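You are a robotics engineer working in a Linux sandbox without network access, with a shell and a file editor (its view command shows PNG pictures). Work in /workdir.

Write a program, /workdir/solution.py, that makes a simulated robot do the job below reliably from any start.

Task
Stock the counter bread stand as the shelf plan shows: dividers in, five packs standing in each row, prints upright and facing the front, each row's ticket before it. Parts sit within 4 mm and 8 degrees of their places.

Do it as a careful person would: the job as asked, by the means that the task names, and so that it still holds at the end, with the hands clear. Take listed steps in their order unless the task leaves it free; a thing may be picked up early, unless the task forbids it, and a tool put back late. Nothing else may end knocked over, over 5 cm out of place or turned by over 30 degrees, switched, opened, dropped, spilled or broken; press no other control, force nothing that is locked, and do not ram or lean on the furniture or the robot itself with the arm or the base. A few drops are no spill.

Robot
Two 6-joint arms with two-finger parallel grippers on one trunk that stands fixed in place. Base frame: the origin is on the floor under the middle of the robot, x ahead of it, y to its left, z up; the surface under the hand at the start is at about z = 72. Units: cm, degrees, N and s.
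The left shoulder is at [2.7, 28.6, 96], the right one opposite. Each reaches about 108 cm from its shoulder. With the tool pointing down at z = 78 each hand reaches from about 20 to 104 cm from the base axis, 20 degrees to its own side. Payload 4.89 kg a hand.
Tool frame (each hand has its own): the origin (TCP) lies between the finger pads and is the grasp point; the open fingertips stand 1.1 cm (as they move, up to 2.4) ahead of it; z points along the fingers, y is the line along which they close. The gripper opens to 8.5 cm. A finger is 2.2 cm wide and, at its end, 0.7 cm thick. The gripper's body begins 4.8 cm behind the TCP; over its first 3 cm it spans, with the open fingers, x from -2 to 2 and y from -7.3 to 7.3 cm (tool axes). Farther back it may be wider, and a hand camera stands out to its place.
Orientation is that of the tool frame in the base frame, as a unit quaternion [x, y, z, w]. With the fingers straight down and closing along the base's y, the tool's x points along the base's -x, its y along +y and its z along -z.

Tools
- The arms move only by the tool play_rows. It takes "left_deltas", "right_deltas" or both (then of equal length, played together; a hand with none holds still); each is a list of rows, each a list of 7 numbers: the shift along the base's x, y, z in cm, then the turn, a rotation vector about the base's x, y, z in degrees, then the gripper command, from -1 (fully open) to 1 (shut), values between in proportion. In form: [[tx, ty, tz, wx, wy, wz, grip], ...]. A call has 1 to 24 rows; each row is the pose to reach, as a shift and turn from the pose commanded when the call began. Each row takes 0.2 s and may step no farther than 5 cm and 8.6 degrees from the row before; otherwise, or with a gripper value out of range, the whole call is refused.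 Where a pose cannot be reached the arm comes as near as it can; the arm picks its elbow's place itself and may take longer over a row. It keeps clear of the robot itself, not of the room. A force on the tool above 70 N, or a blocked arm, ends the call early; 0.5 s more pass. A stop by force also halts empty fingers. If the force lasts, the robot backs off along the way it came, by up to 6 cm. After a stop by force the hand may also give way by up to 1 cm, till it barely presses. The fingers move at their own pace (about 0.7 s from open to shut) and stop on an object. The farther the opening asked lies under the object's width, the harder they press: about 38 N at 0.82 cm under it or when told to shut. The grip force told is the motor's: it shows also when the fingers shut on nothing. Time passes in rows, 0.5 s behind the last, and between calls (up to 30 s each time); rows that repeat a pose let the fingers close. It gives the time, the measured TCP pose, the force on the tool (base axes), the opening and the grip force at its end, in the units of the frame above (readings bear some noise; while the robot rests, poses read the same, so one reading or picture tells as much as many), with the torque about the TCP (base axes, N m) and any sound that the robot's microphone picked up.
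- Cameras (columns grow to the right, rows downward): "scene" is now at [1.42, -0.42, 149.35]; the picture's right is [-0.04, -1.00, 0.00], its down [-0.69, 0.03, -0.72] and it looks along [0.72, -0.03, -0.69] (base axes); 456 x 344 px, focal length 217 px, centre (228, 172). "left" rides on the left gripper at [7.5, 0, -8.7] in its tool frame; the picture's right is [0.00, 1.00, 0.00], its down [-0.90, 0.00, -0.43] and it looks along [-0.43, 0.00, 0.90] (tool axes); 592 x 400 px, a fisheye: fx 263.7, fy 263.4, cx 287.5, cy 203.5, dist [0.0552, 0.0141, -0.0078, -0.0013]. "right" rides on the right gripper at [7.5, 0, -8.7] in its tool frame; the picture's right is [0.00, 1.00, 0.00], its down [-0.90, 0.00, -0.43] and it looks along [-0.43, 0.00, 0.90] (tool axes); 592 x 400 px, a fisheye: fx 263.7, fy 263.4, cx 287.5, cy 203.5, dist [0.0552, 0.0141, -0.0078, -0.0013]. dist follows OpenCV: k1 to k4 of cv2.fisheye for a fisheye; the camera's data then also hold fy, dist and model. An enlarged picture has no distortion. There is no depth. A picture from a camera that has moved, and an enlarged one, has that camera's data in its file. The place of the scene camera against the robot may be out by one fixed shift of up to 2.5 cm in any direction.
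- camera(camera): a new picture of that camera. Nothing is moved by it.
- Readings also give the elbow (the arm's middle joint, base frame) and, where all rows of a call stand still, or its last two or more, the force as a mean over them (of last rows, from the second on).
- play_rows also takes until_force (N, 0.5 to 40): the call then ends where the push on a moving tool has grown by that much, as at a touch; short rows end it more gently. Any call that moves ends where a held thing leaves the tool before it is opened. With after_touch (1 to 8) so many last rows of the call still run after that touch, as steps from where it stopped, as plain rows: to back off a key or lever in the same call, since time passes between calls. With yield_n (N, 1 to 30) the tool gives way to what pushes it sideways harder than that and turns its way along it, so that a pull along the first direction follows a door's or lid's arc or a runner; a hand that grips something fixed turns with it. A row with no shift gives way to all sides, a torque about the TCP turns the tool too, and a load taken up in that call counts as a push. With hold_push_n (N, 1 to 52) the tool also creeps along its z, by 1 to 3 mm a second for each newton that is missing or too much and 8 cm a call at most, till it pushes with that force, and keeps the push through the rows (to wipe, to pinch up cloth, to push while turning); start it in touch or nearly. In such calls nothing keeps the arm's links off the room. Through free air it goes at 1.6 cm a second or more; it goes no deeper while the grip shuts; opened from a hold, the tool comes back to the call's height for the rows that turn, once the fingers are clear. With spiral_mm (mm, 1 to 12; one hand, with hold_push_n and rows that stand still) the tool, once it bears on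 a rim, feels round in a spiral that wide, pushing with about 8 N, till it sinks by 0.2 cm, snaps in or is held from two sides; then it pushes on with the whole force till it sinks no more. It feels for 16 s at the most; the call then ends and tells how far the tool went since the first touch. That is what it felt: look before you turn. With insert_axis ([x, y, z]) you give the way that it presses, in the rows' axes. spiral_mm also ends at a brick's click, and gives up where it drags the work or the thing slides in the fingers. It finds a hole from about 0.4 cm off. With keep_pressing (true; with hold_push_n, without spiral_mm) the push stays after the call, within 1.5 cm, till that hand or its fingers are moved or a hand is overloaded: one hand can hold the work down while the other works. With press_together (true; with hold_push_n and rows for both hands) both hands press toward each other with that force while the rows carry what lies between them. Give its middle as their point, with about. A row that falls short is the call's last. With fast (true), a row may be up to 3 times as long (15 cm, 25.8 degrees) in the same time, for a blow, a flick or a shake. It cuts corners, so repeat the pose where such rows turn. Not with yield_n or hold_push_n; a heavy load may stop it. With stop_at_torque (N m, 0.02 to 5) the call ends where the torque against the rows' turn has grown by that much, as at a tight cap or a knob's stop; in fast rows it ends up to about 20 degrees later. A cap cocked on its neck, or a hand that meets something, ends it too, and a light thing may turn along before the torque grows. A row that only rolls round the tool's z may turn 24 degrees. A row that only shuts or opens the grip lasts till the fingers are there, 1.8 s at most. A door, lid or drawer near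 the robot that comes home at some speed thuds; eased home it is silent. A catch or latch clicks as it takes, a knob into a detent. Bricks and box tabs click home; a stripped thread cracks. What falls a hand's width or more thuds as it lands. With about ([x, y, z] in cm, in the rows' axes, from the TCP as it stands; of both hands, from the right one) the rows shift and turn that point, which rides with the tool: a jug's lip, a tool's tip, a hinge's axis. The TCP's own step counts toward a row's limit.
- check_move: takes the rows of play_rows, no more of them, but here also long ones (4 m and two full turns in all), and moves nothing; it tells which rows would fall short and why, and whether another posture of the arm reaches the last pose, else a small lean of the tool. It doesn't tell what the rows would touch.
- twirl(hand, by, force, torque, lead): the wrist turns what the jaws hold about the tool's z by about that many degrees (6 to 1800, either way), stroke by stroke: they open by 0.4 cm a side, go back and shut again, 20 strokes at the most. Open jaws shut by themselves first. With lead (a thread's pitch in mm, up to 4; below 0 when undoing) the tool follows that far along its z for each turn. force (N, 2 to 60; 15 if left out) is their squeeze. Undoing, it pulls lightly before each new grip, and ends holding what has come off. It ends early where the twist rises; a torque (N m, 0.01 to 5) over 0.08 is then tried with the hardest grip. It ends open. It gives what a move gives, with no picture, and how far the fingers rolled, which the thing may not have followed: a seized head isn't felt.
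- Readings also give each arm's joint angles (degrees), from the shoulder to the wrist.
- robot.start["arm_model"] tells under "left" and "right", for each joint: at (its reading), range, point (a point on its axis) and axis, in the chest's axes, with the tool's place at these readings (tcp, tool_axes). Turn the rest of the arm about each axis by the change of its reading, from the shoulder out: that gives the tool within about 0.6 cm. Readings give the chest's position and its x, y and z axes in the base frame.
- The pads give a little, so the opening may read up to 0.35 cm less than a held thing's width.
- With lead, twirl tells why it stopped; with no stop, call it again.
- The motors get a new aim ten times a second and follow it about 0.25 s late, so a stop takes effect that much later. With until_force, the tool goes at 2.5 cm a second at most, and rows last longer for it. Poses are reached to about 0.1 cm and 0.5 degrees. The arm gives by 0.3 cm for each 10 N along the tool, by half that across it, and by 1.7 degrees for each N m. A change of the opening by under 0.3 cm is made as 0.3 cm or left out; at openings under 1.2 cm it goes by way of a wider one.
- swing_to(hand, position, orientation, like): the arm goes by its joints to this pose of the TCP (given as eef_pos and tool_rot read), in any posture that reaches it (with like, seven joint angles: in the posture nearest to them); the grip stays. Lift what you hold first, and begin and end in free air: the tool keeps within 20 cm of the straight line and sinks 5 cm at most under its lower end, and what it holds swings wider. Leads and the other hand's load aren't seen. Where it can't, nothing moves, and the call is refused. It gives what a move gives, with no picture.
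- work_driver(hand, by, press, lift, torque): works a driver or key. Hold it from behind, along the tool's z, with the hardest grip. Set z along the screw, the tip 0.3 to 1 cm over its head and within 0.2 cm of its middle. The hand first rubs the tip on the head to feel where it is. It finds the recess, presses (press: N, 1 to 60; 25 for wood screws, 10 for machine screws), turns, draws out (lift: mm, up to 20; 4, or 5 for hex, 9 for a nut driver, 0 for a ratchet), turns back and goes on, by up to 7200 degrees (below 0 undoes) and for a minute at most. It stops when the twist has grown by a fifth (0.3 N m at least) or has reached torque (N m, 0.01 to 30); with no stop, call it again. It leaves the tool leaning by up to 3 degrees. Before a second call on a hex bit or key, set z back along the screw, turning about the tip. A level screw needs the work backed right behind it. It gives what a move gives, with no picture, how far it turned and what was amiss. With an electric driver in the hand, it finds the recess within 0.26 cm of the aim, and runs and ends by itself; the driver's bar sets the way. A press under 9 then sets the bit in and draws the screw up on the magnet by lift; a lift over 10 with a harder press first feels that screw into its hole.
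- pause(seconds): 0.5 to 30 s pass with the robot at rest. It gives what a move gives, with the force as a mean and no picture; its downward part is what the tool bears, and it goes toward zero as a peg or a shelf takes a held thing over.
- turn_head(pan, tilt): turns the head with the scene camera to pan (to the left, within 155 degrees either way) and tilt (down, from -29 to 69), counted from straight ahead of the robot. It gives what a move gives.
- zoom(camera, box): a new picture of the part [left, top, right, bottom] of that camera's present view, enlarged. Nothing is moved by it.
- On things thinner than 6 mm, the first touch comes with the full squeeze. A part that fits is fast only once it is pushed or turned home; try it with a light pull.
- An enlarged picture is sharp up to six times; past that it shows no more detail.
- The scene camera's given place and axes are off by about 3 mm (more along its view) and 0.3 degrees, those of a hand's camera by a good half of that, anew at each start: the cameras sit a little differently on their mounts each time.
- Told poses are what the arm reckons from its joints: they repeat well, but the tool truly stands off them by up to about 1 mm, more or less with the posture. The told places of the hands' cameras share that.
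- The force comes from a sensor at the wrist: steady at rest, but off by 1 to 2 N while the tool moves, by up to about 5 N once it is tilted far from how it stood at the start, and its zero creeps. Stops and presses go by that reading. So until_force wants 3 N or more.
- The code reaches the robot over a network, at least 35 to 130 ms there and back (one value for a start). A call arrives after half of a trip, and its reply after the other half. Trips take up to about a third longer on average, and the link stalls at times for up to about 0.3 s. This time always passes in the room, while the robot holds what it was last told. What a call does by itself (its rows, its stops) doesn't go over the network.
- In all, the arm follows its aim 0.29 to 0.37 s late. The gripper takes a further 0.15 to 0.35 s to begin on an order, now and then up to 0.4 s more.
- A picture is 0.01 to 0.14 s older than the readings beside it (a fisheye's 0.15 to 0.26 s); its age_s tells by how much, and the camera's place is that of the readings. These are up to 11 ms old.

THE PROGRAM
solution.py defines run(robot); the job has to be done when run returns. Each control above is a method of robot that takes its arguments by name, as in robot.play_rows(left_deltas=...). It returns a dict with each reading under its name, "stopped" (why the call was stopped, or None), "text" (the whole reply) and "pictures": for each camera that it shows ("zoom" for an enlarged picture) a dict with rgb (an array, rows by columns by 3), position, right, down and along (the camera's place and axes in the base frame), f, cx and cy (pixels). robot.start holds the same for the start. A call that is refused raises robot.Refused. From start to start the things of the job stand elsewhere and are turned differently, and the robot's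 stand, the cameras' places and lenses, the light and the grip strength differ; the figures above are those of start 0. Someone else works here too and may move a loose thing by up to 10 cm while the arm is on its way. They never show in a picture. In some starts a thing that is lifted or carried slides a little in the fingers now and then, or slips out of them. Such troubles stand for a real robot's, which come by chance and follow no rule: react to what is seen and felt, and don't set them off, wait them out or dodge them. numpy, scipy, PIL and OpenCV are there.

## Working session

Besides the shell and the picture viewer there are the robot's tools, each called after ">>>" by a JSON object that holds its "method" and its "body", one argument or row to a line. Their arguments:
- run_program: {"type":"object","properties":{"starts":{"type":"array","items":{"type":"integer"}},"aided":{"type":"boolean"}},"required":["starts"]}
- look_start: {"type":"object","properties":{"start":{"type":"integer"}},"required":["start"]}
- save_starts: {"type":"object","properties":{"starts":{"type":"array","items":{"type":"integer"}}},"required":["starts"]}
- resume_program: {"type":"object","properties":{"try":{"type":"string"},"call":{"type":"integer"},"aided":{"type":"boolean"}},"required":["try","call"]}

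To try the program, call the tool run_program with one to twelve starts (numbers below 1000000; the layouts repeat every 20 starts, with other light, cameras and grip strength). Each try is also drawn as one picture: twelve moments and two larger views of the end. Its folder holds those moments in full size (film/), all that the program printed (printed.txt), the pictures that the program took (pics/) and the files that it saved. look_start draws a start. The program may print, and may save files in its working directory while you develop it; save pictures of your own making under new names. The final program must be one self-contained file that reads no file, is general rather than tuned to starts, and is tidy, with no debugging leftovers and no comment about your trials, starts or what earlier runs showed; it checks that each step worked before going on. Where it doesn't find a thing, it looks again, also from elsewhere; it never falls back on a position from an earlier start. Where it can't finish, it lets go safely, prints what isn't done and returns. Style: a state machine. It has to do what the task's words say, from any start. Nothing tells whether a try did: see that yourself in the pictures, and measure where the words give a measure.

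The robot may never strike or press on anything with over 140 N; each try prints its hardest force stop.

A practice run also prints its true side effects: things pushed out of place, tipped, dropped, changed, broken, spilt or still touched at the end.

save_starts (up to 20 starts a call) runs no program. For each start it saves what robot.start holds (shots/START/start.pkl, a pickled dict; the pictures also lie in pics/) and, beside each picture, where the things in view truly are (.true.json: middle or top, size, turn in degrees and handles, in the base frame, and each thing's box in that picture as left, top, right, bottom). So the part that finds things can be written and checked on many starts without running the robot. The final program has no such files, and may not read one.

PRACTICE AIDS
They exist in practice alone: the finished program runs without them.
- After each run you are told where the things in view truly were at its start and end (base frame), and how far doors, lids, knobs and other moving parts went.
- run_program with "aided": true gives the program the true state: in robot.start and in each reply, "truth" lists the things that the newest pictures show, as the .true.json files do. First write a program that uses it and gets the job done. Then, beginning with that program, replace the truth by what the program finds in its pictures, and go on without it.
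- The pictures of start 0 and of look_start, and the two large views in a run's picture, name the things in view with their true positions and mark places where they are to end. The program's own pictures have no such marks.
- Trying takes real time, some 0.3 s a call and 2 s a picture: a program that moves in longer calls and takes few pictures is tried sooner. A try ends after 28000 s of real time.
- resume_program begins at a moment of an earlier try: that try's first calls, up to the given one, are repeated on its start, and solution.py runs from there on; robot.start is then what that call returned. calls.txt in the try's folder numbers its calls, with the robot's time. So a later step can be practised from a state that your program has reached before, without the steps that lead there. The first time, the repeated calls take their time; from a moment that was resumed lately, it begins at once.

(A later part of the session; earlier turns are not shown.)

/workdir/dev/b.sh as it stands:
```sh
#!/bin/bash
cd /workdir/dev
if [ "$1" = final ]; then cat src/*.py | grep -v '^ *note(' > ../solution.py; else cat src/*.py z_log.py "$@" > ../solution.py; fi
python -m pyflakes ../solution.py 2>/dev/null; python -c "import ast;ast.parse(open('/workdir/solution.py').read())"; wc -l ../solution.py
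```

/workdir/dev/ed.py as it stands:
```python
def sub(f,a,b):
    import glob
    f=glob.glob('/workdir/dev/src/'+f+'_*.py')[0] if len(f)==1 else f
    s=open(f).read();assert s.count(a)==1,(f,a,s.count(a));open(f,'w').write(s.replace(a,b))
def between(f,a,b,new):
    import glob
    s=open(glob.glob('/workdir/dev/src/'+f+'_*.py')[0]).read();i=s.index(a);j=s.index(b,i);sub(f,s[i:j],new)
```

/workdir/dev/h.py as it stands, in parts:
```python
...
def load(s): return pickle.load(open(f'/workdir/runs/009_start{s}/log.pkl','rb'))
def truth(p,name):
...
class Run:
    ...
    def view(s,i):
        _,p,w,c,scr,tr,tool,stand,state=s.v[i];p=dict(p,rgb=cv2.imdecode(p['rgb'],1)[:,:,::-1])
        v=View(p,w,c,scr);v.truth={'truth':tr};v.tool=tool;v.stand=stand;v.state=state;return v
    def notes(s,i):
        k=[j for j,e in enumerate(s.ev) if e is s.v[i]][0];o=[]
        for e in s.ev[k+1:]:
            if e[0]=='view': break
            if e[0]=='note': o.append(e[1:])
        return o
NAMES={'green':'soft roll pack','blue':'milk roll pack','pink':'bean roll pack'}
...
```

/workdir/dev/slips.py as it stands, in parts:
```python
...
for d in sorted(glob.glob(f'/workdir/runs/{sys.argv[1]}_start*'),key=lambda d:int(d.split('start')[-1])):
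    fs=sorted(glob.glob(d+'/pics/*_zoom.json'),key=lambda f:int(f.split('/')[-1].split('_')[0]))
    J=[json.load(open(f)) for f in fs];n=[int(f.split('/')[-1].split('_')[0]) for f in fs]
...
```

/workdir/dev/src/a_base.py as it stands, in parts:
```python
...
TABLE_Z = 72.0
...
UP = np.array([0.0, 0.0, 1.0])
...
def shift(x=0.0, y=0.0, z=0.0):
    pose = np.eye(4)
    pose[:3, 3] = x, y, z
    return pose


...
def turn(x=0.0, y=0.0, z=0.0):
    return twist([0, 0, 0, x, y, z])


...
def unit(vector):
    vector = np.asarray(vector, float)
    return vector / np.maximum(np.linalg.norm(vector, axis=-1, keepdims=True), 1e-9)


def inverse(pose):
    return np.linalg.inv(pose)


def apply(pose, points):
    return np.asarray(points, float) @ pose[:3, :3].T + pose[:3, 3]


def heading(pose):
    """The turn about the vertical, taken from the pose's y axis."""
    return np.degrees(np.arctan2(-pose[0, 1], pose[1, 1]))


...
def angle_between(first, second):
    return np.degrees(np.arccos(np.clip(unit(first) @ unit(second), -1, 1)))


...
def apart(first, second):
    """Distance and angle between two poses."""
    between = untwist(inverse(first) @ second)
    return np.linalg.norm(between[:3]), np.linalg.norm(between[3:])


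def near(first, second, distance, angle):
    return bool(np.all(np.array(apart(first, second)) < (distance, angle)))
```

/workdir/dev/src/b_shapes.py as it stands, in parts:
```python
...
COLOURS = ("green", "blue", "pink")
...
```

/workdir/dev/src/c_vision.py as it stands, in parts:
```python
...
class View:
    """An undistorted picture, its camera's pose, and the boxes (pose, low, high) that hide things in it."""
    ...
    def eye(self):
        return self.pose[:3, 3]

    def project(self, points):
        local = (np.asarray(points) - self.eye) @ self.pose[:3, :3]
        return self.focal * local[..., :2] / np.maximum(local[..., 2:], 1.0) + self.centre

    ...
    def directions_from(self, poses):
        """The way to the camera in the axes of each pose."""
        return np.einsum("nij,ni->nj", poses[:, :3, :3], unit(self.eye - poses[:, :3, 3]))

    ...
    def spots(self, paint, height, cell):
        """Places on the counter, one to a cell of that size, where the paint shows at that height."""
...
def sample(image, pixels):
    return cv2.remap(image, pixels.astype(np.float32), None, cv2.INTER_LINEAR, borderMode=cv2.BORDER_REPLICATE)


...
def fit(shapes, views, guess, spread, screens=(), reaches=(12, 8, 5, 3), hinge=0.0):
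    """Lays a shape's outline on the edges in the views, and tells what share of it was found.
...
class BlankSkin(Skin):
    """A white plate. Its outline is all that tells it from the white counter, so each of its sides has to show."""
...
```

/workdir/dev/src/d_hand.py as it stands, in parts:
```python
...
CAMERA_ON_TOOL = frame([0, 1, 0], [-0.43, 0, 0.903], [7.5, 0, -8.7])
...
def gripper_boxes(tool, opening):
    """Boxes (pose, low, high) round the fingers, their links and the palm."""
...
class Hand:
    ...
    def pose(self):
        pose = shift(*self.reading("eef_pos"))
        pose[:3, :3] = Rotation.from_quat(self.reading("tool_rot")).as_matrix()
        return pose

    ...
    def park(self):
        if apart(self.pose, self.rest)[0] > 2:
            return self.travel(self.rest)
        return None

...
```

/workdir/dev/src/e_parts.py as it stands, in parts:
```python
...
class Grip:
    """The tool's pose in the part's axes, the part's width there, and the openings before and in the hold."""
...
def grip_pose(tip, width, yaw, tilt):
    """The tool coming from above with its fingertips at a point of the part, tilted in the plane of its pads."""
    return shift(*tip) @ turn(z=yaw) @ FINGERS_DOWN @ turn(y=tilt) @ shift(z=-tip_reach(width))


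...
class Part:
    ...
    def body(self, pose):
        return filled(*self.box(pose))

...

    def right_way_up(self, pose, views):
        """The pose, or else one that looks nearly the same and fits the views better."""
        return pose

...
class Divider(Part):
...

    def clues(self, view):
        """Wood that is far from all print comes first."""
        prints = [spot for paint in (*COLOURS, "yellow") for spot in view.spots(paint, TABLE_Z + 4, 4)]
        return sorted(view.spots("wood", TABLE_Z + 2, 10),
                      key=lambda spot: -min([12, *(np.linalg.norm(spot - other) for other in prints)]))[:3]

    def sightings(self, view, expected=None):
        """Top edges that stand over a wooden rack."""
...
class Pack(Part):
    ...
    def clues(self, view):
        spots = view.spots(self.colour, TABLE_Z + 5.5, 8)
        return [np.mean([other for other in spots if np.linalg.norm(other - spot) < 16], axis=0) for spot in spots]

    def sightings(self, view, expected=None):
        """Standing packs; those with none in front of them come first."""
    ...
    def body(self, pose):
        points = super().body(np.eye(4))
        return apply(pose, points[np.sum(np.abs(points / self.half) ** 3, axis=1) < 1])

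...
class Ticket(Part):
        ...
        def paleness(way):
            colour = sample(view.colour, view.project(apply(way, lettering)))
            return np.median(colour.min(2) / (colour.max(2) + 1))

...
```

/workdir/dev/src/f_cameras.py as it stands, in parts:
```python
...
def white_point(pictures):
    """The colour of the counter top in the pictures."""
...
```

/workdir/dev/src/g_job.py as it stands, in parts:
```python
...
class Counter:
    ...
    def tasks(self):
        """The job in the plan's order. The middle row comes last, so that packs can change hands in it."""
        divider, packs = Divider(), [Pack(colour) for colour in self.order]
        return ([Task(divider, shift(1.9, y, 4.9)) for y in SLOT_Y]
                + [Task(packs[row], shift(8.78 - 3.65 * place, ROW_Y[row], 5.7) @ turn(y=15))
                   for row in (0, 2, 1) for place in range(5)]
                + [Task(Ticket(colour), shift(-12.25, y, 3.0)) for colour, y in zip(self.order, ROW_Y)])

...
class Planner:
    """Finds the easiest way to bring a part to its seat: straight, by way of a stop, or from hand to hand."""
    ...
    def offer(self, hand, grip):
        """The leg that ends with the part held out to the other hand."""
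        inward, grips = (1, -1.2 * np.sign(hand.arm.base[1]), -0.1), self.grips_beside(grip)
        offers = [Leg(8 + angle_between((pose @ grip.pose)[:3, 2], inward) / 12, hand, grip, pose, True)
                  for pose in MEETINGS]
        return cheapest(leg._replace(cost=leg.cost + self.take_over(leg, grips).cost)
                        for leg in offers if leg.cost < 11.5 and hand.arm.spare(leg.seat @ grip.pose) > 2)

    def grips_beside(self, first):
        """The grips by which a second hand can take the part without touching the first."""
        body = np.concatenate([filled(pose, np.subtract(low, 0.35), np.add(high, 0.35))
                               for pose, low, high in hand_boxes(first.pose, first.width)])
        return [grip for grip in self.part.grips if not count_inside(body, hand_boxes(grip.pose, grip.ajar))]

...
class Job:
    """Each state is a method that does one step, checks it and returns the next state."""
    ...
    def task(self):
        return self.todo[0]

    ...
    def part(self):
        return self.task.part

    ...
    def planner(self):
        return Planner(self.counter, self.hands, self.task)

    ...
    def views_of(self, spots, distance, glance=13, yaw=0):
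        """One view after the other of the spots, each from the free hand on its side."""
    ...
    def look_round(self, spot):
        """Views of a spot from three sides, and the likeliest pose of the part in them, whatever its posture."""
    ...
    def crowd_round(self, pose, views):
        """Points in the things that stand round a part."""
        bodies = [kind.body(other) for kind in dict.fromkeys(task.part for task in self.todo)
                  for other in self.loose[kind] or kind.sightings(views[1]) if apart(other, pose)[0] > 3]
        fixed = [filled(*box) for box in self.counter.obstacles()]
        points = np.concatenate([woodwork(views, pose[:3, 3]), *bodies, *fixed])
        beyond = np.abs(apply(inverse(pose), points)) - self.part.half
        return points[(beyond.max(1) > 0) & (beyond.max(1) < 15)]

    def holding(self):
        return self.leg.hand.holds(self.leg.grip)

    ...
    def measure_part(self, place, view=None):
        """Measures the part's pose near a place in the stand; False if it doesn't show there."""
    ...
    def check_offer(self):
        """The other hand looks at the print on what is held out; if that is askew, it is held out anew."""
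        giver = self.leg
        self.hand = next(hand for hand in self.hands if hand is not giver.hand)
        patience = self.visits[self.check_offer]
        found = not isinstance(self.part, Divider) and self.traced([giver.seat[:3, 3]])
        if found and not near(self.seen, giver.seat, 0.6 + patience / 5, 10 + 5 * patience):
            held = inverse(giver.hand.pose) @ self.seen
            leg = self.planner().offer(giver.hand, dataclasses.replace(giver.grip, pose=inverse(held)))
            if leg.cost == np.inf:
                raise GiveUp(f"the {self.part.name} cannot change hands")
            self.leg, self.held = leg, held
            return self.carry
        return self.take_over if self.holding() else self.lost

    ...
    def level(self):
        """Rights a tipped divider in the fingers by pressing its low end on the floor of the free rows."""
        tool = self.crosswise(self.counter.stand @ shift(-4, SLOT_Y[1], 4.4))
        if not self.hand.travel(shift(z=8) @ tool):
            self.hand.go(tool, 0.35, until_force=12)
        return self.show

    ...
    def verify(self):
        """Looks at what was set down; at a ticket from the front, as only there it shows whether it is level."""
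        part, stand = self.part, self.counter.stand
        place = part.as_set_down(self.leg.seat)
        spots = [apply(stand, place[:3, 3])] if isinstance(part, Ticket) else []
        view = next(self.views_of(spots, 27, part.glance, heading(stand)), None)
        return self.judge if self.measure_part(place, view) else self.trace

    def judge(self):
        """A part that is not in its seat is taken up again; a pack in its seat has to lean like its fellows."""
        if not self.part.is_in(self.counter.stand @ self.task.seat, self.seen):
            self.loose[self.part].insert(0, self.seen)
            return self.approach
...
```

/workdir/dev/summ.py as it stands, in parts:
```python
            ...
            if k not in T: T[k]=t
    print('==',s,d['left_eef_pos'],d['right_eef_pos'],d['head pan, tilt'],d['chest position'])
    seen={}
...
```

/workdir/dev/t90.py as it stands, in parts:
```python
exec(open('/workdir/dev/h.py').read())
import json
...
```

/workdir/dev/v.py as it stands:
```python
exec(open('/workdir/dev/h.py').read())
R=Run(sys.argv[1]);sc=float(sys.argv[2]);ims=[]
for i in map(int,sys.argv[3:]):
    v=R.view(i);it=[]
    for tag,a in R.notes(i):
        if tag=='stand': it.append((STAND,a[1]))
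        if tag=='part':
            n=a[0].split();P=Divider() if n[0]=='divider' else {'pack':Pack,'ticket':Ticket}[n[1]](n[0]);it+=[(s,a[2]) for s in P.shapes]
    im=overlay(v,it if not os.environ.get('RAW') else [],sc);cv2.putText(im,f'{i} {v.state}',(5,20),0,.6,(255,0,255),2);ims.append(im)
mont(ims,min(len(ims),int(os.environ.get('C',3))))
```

```bash
cd /workdir/dev && cat x5.py | head -20; echo ----; cat x6.py; echo ----; head -14 t75.py | cut -c1-250; PYTHONPATH=. python - <<'E'
from ed import sub, between
sub('e','glance, stray_glance: how far off the vertical it is best seen as it stands, and when it has fallen."""',
 'glance: how far off the vertical it is best seen as it stands; stray_glances: those to try when it has fallen."""')
sub('e','glance, stray_glance, least_share, leeway = 13, 25, 0.3, 0.0','glance, stray_glances, least_share, leeway = 13, [25], 0.3, 0.0')
sub('e','skin, least_evidence, stray_glance = BlankSkin(half), 30, 16','skin, least_evidence, stray_glances = BlankSkin(half), 30, [16]')
sub('e','    glance = stray_glance = 38\n','    glance, stray_glances = 38, [38, 13]\n')
sub('e','''        return [pose[:3, 3] for pose in self.sightings(view)] + view.spots("yellow", TABLE_Z + 3, 10)
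''','''        spots = [spot for paint in ("yellow", self.colour) for spot in view.spots(paint, TABLE_Z + 3, 10)]
        return [pose[:3, 3] for pose in self.sightings(view)] + spots
''')
sub('g','def look_round(self, spot):','def look_round(self, spot, glance):')
sub('g','28, part.stray_glance, yaw)','28, glance, yaw)')
sub('g','''        for spot in spots:
            views, found = self.look_round(spot)
''','''        for spot, glance in itertools.product(spots, part.stray_glances):
            views, found = self.look_round(spot, glance)
''')
sub('g','self.look_round(found.pose[:3, 3])','self.look_round(found.pose[:3, 3], glance)')
E
cat > t91.py <<'E'
exec(open('/workdir/dev/h.py').read())
P=Planner.__new__(Planner);P.part=Ticket('green')
print('std',[[P.part.grips.index(g) for g in P.grips_beside(e)] for e in P.part.edge_grips[:6]])
for y in(0,1,1.5,1.8,2.1,2.4,2.8):
    print(y,[[P.part.grips.index(g) for g in P.grips_beside(Grip(turn(y=side)@grip_pose((0,s*y,-0.7),4.4,yaw,0),4.4,5.6,4.1))] for side in(90,) for s in(1,-1) for yaw in(-90,90)])
E
python t91.py
```

```text
SEED=1
WHEN=lambda r:[15,16,17,18,19]
_tasks=Counter.tasks
Counter.tasks=lambda s:_tasks(s)[17:]+_tasks(s)[:2]
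Job.true_up=lambda s:s.choose
def _lost(self):
    self.held=None;spot=np.append(self.hand.pose[:2,3],75)
    for yaw in (0,-100,100):
        for v in self.views_of([spot],28,25,yaw): pass
    _w('   FELL',spot,*[(t['centre'],t['yaw'],t['tilt'],t['foot_top_z']) for P,t in _truth(_N[self.part.name])])
    self.loose[self.part]=[];self.todo.pop(0);self.visits.clear()
    return self.choose
Job.lost=_lost
Job.inspect=lambda s:None
----
SEED=3
WHEN=lambda r:[2,4,7,9,12,13,14]
AT=lambda r,L:r.uniform(7,14)
_tasks=Counter.tasks
Counter.tasks=lambda s:(lambda T:T[:12]+T[17:]+T[12:17])(_tasks(s))
_choose=Job.choose
Job.choose=lambda s:None if len(s.todo)<=5 else _choose(s)
----
# offline replay of logged divider traces: planner + way_out
_m5=__name__;__name__='x'
exec(open('t23.py').read())
for run,I in (('038_start12',(15,18,36)),('038_start6',(15,21,37)),('038_start7',(15,36))):
  R=Run(run);s=int(run.split('start')[1])%20;C,H,src=layout(s);r=R0();r.start=H[0].link.readings
  for i in I:
   for gone in (0,1):
    P=[x[1] for x in R.notes(i) if x[0]=='part'][0][2];J=Job(r);J.counter=C;C.stand=R.v[i][7];J.todo=C.tasks()
    if gone: J.part.sightings=lambda v:[]
    crowd=J.crowd_round(P,[R.view(j) for j in(i-2,i-1,i)]);pl=J.planner();leg=pl.first_leg(P,crowd,J.failures);h,tool,way=pl.way_out(P,crowd)
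    print(run,i,gone,P[:3,3].round(),'touches %.0f'%leg.touches,way[:2,3].round(1),'then %.0f'%pl.first_leg(way@P,crowd,J.failures).touches)
std [[0, 6], [], [0, 1, 2, 3, 4, 6, 7, 8, 9, 10], [0, 1, 2, 3, 4, 6, 7, 8, 9, 10], [0, 1, 2, 3, 4, 5, 6, 7, 8, 9, 10, 11], [0, 1, 2, 3, 4, 5, 6, 7, 8, 9, 10, 11]]
0 [[12, 13, 14, 15], [12, 13, 14, 15], [12, 13, 14, 15], [12, 13, 14, 15]]
1 [[12, 13, 14, 15], [12, 13, 14, 15], [12, 13, 14, 15], [12, 13, 14, 15]]
1.5 [[12, 13, 14, 15], [12, 13, 14, 15], [12, 13, 14, 15], [12, 13, 14, 15]]
1.8 [[5], [5], [11], [11]]
2.1 [[4, 5, 9], [4, 5, 9], [3, 10, 11], [3, 10, 11]]
2.4 [[4, 5, 9], [4, 5, 9], [3, 10, 11], [3, 10, 11]]
2.8 [[2, 4, 5, 7, 9], [2, 4, 5, 7, 9], [1, 3, 8, 10, 11], [1, 3, 8, 10, 11]]
```

```bash
cd /workdir/dev && PYTHONPATH=. python - <<'E'
from ed import sub, between
sub('e','''                   for side in (-1, 1) for slant in (75, 90, 120) for yaw in (0, 180)]
''','''                   for side in (-1, 1) for slant in (75, 90, 120) for yaw in (0, 180)]
                  + [Grip(turn(y=side) @ grip_pose((0, y, -0.7), 4.4, yaw, 0), 4.4, 5.6, 4.1, 3)
                     for side in (-90, 90) for y in (-2.1, 0, 2.1) for yaw in (-90, 90)]
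''')
E
cat > x11.py <<'E'
# ---- DEV: resume with packs placed and the green ticket just lost by the right hand
_prep,_rp,_tu=Job.prepare,Job.read_plan,Job.true_up
def _prepare(s):
    s.spot=np.append(s.hands[1].pose[:2,3],75);c=s.counter;c.order=COLOURS;c.placed=c.tasks()[:17];c.order=None
    s.hands[1].park();return _prep(s)
def _true_up(s):
    _tu(s);s.counter.placed,s.todo=s.todo[:17],s.todo[17:];s.last_seen=[s.spot];s.left_behind[s.part]=[s.spot];return s.trace
Job.prepare,Job.true_up=_prepare,_true_up
E
./b.sh x11.py; cat src/*.py | grep -v '^ *note(' | awk 'length>120'
```

```text
2073 ../solution.py
```

>>> {"method": "resume_program", "body": {
  "try": "047_start127",
  "call": 447,
  "aided": true
}}

```text
start 127: the program ran to its end; ended at 1075 s after 40 calls; force stops 0; side effects: none; picture: runs/048_start127/film.png
truly, at the start (base frame, cm): counter bread stand middle [70.8, -8.8, 76.0], turned -93.0 degrees; row divider middle [68.4, -53.5, 75.3], turned -70.0 degrees; row divider middle [69.6, -56.9, 75.3], turned -70.0 degrees; fresh soft roll pack middle [59.9, -40.7, 75.7], turned -88.0 degrees; fresh soft roll pack middle [65.1, -40.4, 75.7], turned -87.0 degrees; fresh soft roll pack middle [70.3, -40.1, 75.7], turned -87.0 degrees; fresh soft roll pack middle [75.5, -39.9, 75.7], turned -88.0 degrees; fresh soft roll pack middle [80.6, -39.6, 75.7], turned -88.0 degrees; soft roll ticket middle [88.4, -49.8, 75.0], turned -86.0 degrees; fresh milk roll pack middle [64.6, 37.5, 75.7], turned -98.0 degrees; fresh milk roll pack middle [69.7, 36.8, 75.7], turned -98.0 degrees; fresh milk roll pack middle [74.9, 36.1, 75.7], turned -98.0 degrees; fresh milk roll pack middle [80.0, 35.4, 75.7], turned -98.0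 degrees; fresh milk roll pack middle [85.1, 34.8, 75.7], turned -99.0 degrees; milk roll ticket middle [87.3, -34.6, 75.0], turned -86.0 degrees; fresh bean roll pack middle [62.9, 25.1, 75.7], turned -98.0 degrees
truly, at the end (base frame, cm): counter bread stand middle [70.8, -8.8, 76.0], turned -93.0 degrees; row divider middle [73.1, -2.6, 76.9], turned -93.0 degrees; row divider middle [72.3, -15.2, 76.9], turned -93.0 degrees; fresh soft roll pack middle [80.2, 3.2, 77.7], turned -92.0 degrees; fresh soft roll pack middle [76.6, 3.3, 77.7], turned -92.0 degrees; fresh soft roll pack middle [73.0, 3.6, 77.7], turned -92.0 degrees; fresh soft roll pack middle [69.4, 3.9, 77.7], turned -92.0 degrees; fresh soft roll pack middle [65.8, 4.1, 77.7], turned -91.0 degrees; soft roll ticket middle [73.3, -31.0, 72.2], turned -90.0 degrees; fresh milk roll pack middle [79.5, -9.2, 77.7], turned -93.0 degrees; fresh milk roll pack middle [75.9, -9.0, 77.7], turned -91.0 degrees; fresh milk roll pack middle [72.3, -8.9, 77.7], turned -91.0 degrees; fresh milk roll pack middle [68.7, -8.7, 77.7], turned -92.0 degrees; fresh milk roll pack middle [65.1, -8.4, 77.7], turned -92.0 degrees; milk roll ticket middle [86.9, -34.7, 75.0], turned -84.0 degrees; fresh bean roll pack middle [78.7, -21.9, 77.7], turned -93.0 degrees
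Trouble: the stand is not to be found.
Not done: the whole job.
```

```bash
cd /workdir/dev && sed -i 's/    s.hands\[1\].park();return _prep(s)/    c.stand=shift(70.8,-8.8,72)@turn(z=-3.2);s.hands[1].park();return _prep(s)/' x11.py && ./b.sh x11.py
```

```text
2073 ../solution.py
```

>>> {"method": "resume_program", "body": {
  "try": "047_start127",
  "call": 447,
  "aided": true
}}

```text
start 127: the program ran to its end; ended at 1300 s after 128 calls; force stops 0; side effects: none; picture: runs/049_start127/film.png
truly, at the start (base frame, cm): counter bread stand middle [70.8, -8.8, 76.0], turned -93.0 degrees; row divider middle [68.4, -53.5, 75.3], turned -70.0 degrees; row divider middle [69.6, -56.9, 75.3], turned -70.0 degrees; fresh soft roll pack middle [59.9, -40.7, 75.7], turned -88.0 degrees; fresh soft roll pack middle [65.1, -40.4, 75.7], turned -87.0 degrees; fresh soft roll pack middle [70.3, -40.1, 75.7], turned -87.0 degrees; fresh soft roll pack middle [75.5, -39.9, 75.7], turned -88.0 degrees; fresh soft roll pack middle [80.6, -39.6, 75.7], turned -88.0 degrees; soft roll ticket middle [88.4, -49.8, 75.0], turned -86.0 degrees; fresh milk roll pack middle [64.6, 37.5, 75.7], turned -98.0 degrees; fresh milk roll pack middle [69.7, 36.8, 75.7], turned -98.0 degrees; fresh milk roll pack middle [74.9, 36.1, 75.7], turned -98.0 degrees; fresh milk roll pack middle [80.0, 35.4, 75.7], turned -98.0 degrees; fresh milk roll pack middle [85.1, 34.8, 75.7], turned -99.0 degrees; milk roll ticket middle [87.3, -34.6, 75.0], turned -86.0 degrees; fresh bean roll pack middle [62.9, 25.1, 75.7], turned -98.0 degrees
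truly, at the end (base frame, cm): counter bread stand middle [70.8, -8.8, 76.0], turned -93.0 degrees; row divider middle [73.1, -2.6, 76.9], turned -93.0 degrees; row divider middle [72.3, -15.2, 76.9], turned -93.0 degrees; fresh soft roll pack middle [80.2, 3.2, 77.7], turned -93.0 degrees; fresh soft roll pack middle [76.6, 3.3, 77.7], turned -92.0 degrees; fresh soft roll pack middle [73.0, 3.6, 77.7], turned -92.0 degrees; fresh soft roll pack middle [69.4, 3.9, 77.7], turned -92.0 degrees; fresh soft roll pack middle [65.8, 4.1, 77.7], turned -91.0 degrees; soft roll ticket middle [59.3, 4.4, 75.0], turned 87.0 degrees; fresh milk roll pack middle [79.5, -9.2, 77.7], turned -93.0 degrees; fresh milk roll pack middle [75.9, -9.0, 77.7], turned -91.0 degrees; fresh milk roll pack middle [72.3, -8.9, 77.7], turned -91.0 degrees; fresh milk roll pack middle [68.7, -8.7, 77.7], turned -92.0 degrees; fresh milk roll pack middle [65.1, -8.4, 77.7], turned -92.0 degrees; milk roll ticket middle [58.6, -8.1, 75.0], turned -93.0 degrees; fresh bean roll pack middle [78.8, -21.9, 77.7], turned -93.0 degrees
The stand is stocked.
```

```bash
cd /workdir/dev && python k.py '049_start127' | cut -c1-420 | head -14
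```

```text
049_start127 trace {v10 7.6 (4,-22,0) r-1,-90 y-180 e0.3 t90} 
approach@45 <leg right 36 15.93 0.0 0.0> grasp <seize 0.65 4.39 19.0> carry check_offer {v13 0.0 (14,-6,34) r56,6 y108} {v16 0.0 (19,4,31) r8,-65 y29} take_over <seize 0.0 5.59 18.8> carry align {v17 0.8 (-12,6,14) r-0,-1 y0 e0.0 t180} insert verify {v18 0.9 (-12,13,3) r-0,-1 y-0 e0.2 t180} tick_off find 
approach@89 <leg right 0 0.41 0.0 0> {v20 1.0 (17,-25,3) r-0,-0 y9 e0.0 t0} grasp <seize 0.0 0.41 37.0> carry align {v21 0.9 (-12,-1,14) r0,0 y1 e0.1 t0} insert verify {v22 0.9 (-12,0,3) r-0,-1 y-0 e0.1 t0} tick_off find 
approach@106 <leg right 0 0.22 0.0 0> {v24 1.0 (19,-32,3) r0,-0 y9} grasp <seize 0.0 0.41 36.4> carry align {v25 0.9 (-12,-14,14) r0,-0 y-0} insert verify {v26 0.7 (-12,-13,3) r-0,-2 y0} tick_off inspect <disturbed []> finish END divider (2.0 6.3 4.9 y0 t0) (1.8 -6.3 4.9 y0 t0)
```

```bash
cd /workdir/dev && RAW=1 C=4 python v.py 049_start127 0.8 11 12 13 18 14 15 16 17; grep -h -A6 '^check_offer .* ticket' ../runs/0[234]*/res.txt | grep '   part' | awk '{printf "%s ",$4}'
```

```text
20.87 20.71 21.74 17.48 18.55 18.14 17.46 21.38 19.85 18.51 12.82 21.08 20.98 9.64 15.13 22.52 14.82 16.51 13.77 18.13 17.99 12.66 15.6 14.7 16.66 22.97 0.0 
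```

View /tmp/m.png

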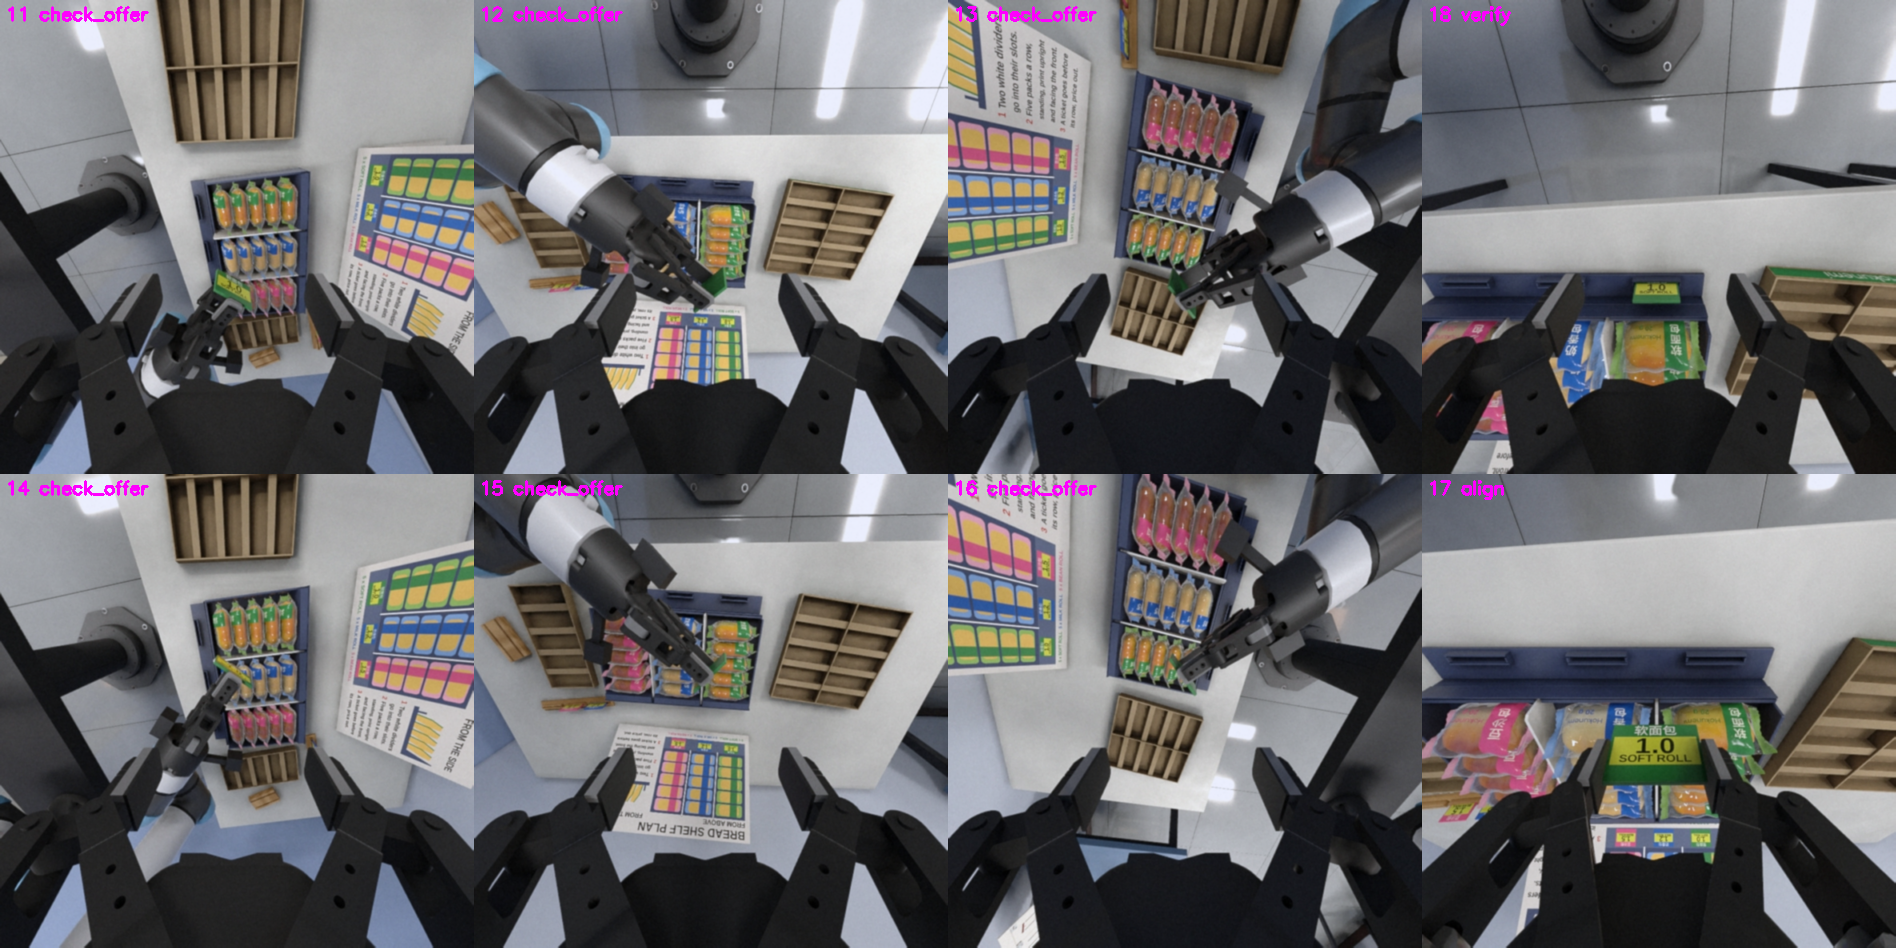

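```bash
cd /workdir/dev && cat > t92.py <<'E'
exec(open('/workdir/dev/h.py').read())
def contrast(part,view,pose,refine=True):
    if refine: pose=fit(part.shapes[1:],[view],pose,[0.3,0.3,0.3,0,0,0],reaches=(6,3)).pose
    out=[]
    for flip in(np.eye(4),turn(x=180)):
        def pale(ys):
            c=sample(view.colour,view.project(apply(pose@flip,[[(-0.2,y,z) for y in ys] for z in(1.4,1.6,1.8)])))
            return np.median(c.min(2)/(c.max(2)+1))
        a=pale(np.linspace(-1.2,1.2,13));out+=[a,a-pale((-2.3,-2,2,2.3))]
    return np.array(out)
D=collections.defaultdict(list);O=[];keep=[]
for f in sorted(glob.glob('/workdir/runs/0[234]*/log.pkl')):
    r=f.split('/')[-2]
    if r<'027' or 'ticket' not in open(f.replace('log.pkl','res.txt')).read(): continue
    R=Run(r)
    for i,e in enumerate(R.v):
        if e[8] not in('verify','check_offer'): continue
        n=[x[1] for x in R.notes(i) if x[0]=='part' and 'ticket' in x[1][0]]
        if not n: continue
        name,share,P=n[0];part=Ticket(name.split()[0])
        if e[8]=='verify':
            v=R.view(i)
            if share>0.3 and unit(apply(inverse(P),v.eye))[0]<-0.4: D[part.colour].append((contrast(part,v,P)[1],contrast(part,v,P)[3],r))
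        elif share>7 or (r[:3]=='049' and i==13):
            V=[R.view(j) for j in(i-2,i-1,i) if R.v[j][8]=='check_offer']
            if share<7:
                c=[x[3] for x in R.ev[:[k for k,x in enumerate(R.ev) if x is e][0]] if x[0]=='call' and 'right_eef_pos' in x[3]][-1]
                T=shift(*c['right_eef_pos']);T[:3,:3]=Rotation.from_quat(c['right_tool_rot']).as_matrix();P=T@inverse((part.grips+part.edge_grips)[36].pose)
            v=min(V,key=lambda v:unit(apply(inverse(P),v.eye))[0])
            t=[t['tilt'] for t in (v.truth['truth'] or []) if t['name'].startswith(NAMES[part.colour][:4]) and 'ticket' in t['name']]
            print(r,part.colour,'up' if P[2,2]>0 else 'dn',t,(contrast(part,v,P)*1000).astype(int),'%.1f'%unit(apply(inverse(P),v.eye))[0],end=' | ')
print()
for c,L in D.items():
    L.sort();print(c,len(L),[(round(float(a),3),r) for a,b,r in L[:4]],'median %.3f'%L[len(L)//2][0],'flip max %.3f'%max(b for a,b,r in L))
E
python t92.py
```

```text
027_start13 green up [179] [154  30 281 161] -0.5 | 027_start13 pink dn [] [161 -42 303 133] -0.5 | 027_start13 pink dn [] [292 133 197  23] -0.5 | 027_start13 pink up [] [294 129 146  -5] -0.5 | 027_start5 green up [180] [200  -3 321  98] -0.5 | 027_start5 pink dn [] [326  84 226  -9] -0.5 | 027_start5 pink dn [] [205 -36 318 102] -0.5 | 027_start5 pink dn [] [321  90 218  -6] -0.5 | 027_start5 pink dn [] [217 -29 331 107] -0.5 | 029_start13 green dn [22] [145 -53 357 206] -0.5 | 029_start13 pink dn [] [ 153 -108  281  132] -0.5 | 029_start5 pink dn [] [204 -80 245 123] -0.5 | 030_start44 blue dn [] [ 137 -128  271  196] -0.5 | 032_start11 green dn [179] [290 108 176  18] -0.5 | 032_start11 green dn [19] [184  -3 311 160] -0.6 | 032_start13 green dn [179] [300 167 163  29] -0.5 | 032_start13 green dn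 [18] [132 -45 317 189] -0.6 | 032_start13 blue dn [0] [ 86 -26 316 214] -0.6 | 032_start19 green dn [1] [162   1 314 157] -0.5 | 032_start5 green dn [20] [209 -17 328 118] -0.5 | 032_start5 blue dn [0] [175 -23 329 146] -0.6 | 032_start5 pink dn [] [232  -1 327 100] -0.5 | 033_start52 green dn [] [310 178 133   8] -0.6 | 033_start52 green dn [] [127 -25 302 187] -0.6 | 039_start80 pink dn [] [255  -8 136  -1] -0.4 | 049_start127 green up [179] [211  21 305 129] -0.5 | 
blue 31 [(0.161, '036_start70'), (0.162, '036_start69'), (0.167, '039_start80'), (0.171, '036_start83')] median 0.188 flip max 0.022
green 28 [(-0.007, '049_start127'), (0.143, '036_start70'), (0.148, '036_start69'), (0.148, '036_start83')] median 0.160 flip max 0.029
pink 23 [(0.118, '036_start70'), (0.12, '039_start78'), (0.12, '036_start83'), (0.123, '036_start72')] median 0.132 flip max 0.018
```

```bash
cd /workdir/dev && PYTHONPATH=. python - <<'E'
from ed import sub, between
between('e','''    def right_way_up(self, pose, views):
        """Its top is''','''    def clues(self, view):
        spots = [spot for paint''','''    def paleness(self, pose, view):
        """How pale the strip over the price is in the middle, where the lettering belongs, and at its ends."""
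        pose = fit(self.shapes[1:], [view], pose, [0.3, 0.3, 0.3, 0, 0, 0], reaches=(6, 3)).pose
        across = [*np.linspace(-1.2, 1.2, 13), -2.3, -2, 2, 2.3]
        colour = sample(view.colour, view.project(apply(pose, [[(-0.2, y, z) for z in (1.4, 1.6, 1.8)] for y in across])))
        return [np.median(part) for part in np.split(colour.min(2) / (colour.max(2) + 1), [13])]

    def right_way_up(self, pose, views):
        view = min(views, key=lambda view: view.directions_from(pose[None])[0, 0])
        return max((pose, pose @ turn(x=180)), key=lambda way: self.paleness(way, view)[0])

    def lacks_lettering(self, pose, view):
        middle, ends = self.paleness(pose, view)
        return view.directions_from(pose[None])[0, 0] < -0.4 and middle < ends + 0.05

''')
sub('e','''        across = [*np.linspace(-1.2, 1.2, 13), -2.3, -2, 2, 2.3]
        colour = sample(view.colour, view.project(apply(pose, [[(-0.2, y, z) for z in (1.4, 1.6, 1.8)] for y in across])))
''','''        points = [[(-0.2, y, z) for z in (1.4, 1.6, 1.8)] for y in (*np.linspace(-1.2, 1.2, 13), -2.3, -2, 2, 2.3)]
        colour = sample(view.colour, view.project(apply(pose, points)))
''')
between('g','''        giver = self.leg
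        self.hand = next(''','''            leg = self.planner().offer(giver.hand''','''        giver, part, seen = self.leg, self.part, self.leg.seat
        self.hand = next(hand for hand in self.hands if hand is not giver.hand)
        patience = self.visits[self.check_offer]
        if not isinstance(part, Divider):
            views, found = self.look_round(seen[:3, 3], part.stray_glances[0])
            seen = found.pose if found.share > part.least_evidence and apart(found.pose, seen)[0] < 8 else seen
            seen = part.right_way_up(seen, views) if views else seen
        if self.holding() and not near(seen, giver.seat, 0.6 + patience / 5, 10 + 5 * patience):
            held = inverse(giver.hand.pose) @ seen
''')
sub('g','''        view = next(self.views_of(spots, 27, part.glance, heading(stand)), None)
        return self.judge if self.measure_part(place, view) else self.trace
''','''        view = next(self.views_of(spots, 27, part.glance, heading(stand)), None)
        if not self.measure_part(place, view):
            return self.trace
        if view and part.lacks_lettering(self.seen, view):
            self.seen, self.crowd = self.seen @ turn(x=180), self.crowd_round(self.seen, [view])
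        return self.judge
''')
sub('g','at a ticket from the front, as only there it shows whether it is level.','at a ticket from the front, to see that it is level and the right way up.')
sub('g','kind.sightings(views[1])','kind.sightings(views[len(views) // 2])')
sub('g','''        bodies = [kind.body(other) for kind in dict.fromkeys(task.part for task in self.todo)
                  for other in self.loose[kind] or kind.sightings(views[len(views) // 2]) if apart(other, pose)[0] > 3]
''','''        kinds, view = dict.fromkeys(task.part for task in self.todo), views[len(views) // 2]
        bodies = [kind.body(other) for kind in kinds
                  for other in self.loose[kind] or kind.sightings(view) if apart(other, pose)[0] > 3]
''')
E
cat src/*.py | grep -v '^ *note(' | awk 'length>120'
cat > t93.py <<'E'
exec(open('/workdir/dev/h.py').read())
import json
def pic(f):
    j=json.load(open(f));j['rgb']=cv2.imread(f.replace('json','png'))[:,:,::-1];return j
D=collections.defaultdict(list)
for d in sorted(glob.glob('/workdir/runs/04[37]_start*')):
    fs=sorted(glob.glob(d+'/pics/*_zoom.json'),key=lambda f:int(f.split('/')[-1].split('_')[0]))
    white=white_point([pic(f) for f in fs[3:6]])
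    v=View(pic(fs[-3]),white,np.eye(4));tool=v.pose@inverse(CAMERA_ON_TOOL);v.screens=gripper_boxes(tool,8.5)
    for c in('pink','blue'):
        t=Ticket(c)
        for P in t.sightings(v):
            m,e=t.paleness(P,v);D[c].append((round(float(m-e),3),d.split('start')[1],bool(t.lacks_lettering(P,v))))
for c,L in D.items(): print(c,len(L),sorted(L)[:4])
# way up in logged look-rounds
for f in sorted(glob.glob('/workdir/runs/0[234]*/log.pkl')):
    r=f.split('/')[-2];txt=open(f.replace('log.pkl','res.txt')).read()
    if r<'027' or not any(f'{s} {c} ticket' in txt for s in('trace','check_offer') for c in COLOURS): continue
    R=Run(r)
    for i,e in enumerate(R.v):
        n=[x[1] for x in R.notes(i) if x[0]=='part' and 'ticket' in x[1][0]] if e[8] in('trace','check_offer') else []
        if n and n[0][1]>7:
            name,share,P=n[0];part=Ticket(name.split()[0]);V=[R.view(j) for j in(i-2,i-1,i) if R.v[j][8]==e[8]]
            Q=part.right_way_up(P,V);tilt=angle_between(Q[:3,2],UP)
            t=[t['tilt'] for t in (V[-1].truth['truth'] or []) if t['name'].startswith(NAMES[part.colour][:4]) and 'ticket' in t['name']]
            if abs(tilt-90)>25: print(r[:3]+'/'+r.split('start')[1],e[8][0],part.colour[0],int(tilt),t,end=' | ')
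E
python t93.py
```

```text
pink 24 [(0.119, '124', False), (0.124, '100', False), (0.124, '98', False), (0.126, '102', False)]
027/11 t p 47 [] | 027/13 c g 177 [179] | 027/13 c p 18 [] | 027/13 c p 178 [] | 027/13 c p 19 [] | 027/19 t g 1 [0] | 027/19 t p 127 [] | 027/5 c g 178 [180] | 027/5 c p 177 [] | 027/5 c p 19 [] | 027/5 c p 178 [] | 027/5 c p 19 [] | 029/11 t g 1 [0] | 029/11 t g 6 [0] | 029/13 c g 21 [22] | 029/13 c p 5 [] | 029/5 t g 12 [0] | 029/5 c p 2 [] | 030/40 t b 169 [] | 030/43 t b 6 [] | 030/44 c b 10 [] | 032/11 c g 177 [179] | 032/11 c g 20 [19] | 032/11 t b 52 [1] | 032/11 t b 57 [1] | 032/11 t b 57 [1] | 032/11 t b 58 [1] | 032/11 t b 58 [1] | 032/11 t b 58 [1] | 032/11 t b 58 [1] | 032/11 t b 57 [1] | 032/11 t b 57 [1] | 032/11 t b 58 [1] | 032/11 t b 56 [1] | 032/11 t b 56 [1] | 032/11 t b 56 [1] | 032/11 t b 57 [1] | 032/11 t b 58 [1] | 032/11 t b 57 [1] | 032/11 t b 58 [1] | 032/11 t p 42 [] | 032/11 t p 37 [] | 032/11 t p 36 [] | 032/13 c g 176 [179] | 032/13 c g 20 [18] | 032/13 c b 4 [0] | 032/13 t p 4 [] | 032/19 c g 2 [1] | 032/19 t b 1 [0] | 032/19 t p 9 [] | 032/5 c g 18 [20] | 032/5 c b 4 [0] | 032/5 c p 1 [] | 033/52 c g 174 [] | 033/52 c g 20 [] | 033/52 t p 4 [] | 033/56 t g 6 [] | 036/83 t p 5 [] | 039/80 t p 4 [] | 039/80 t p 3 [] | 039/80 t p 3 [] | 039/80 t p 4 [] | 039/80 t p 3 [] | 039/80 t p 3 [] | 039/80 c p 132 [] | 
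```

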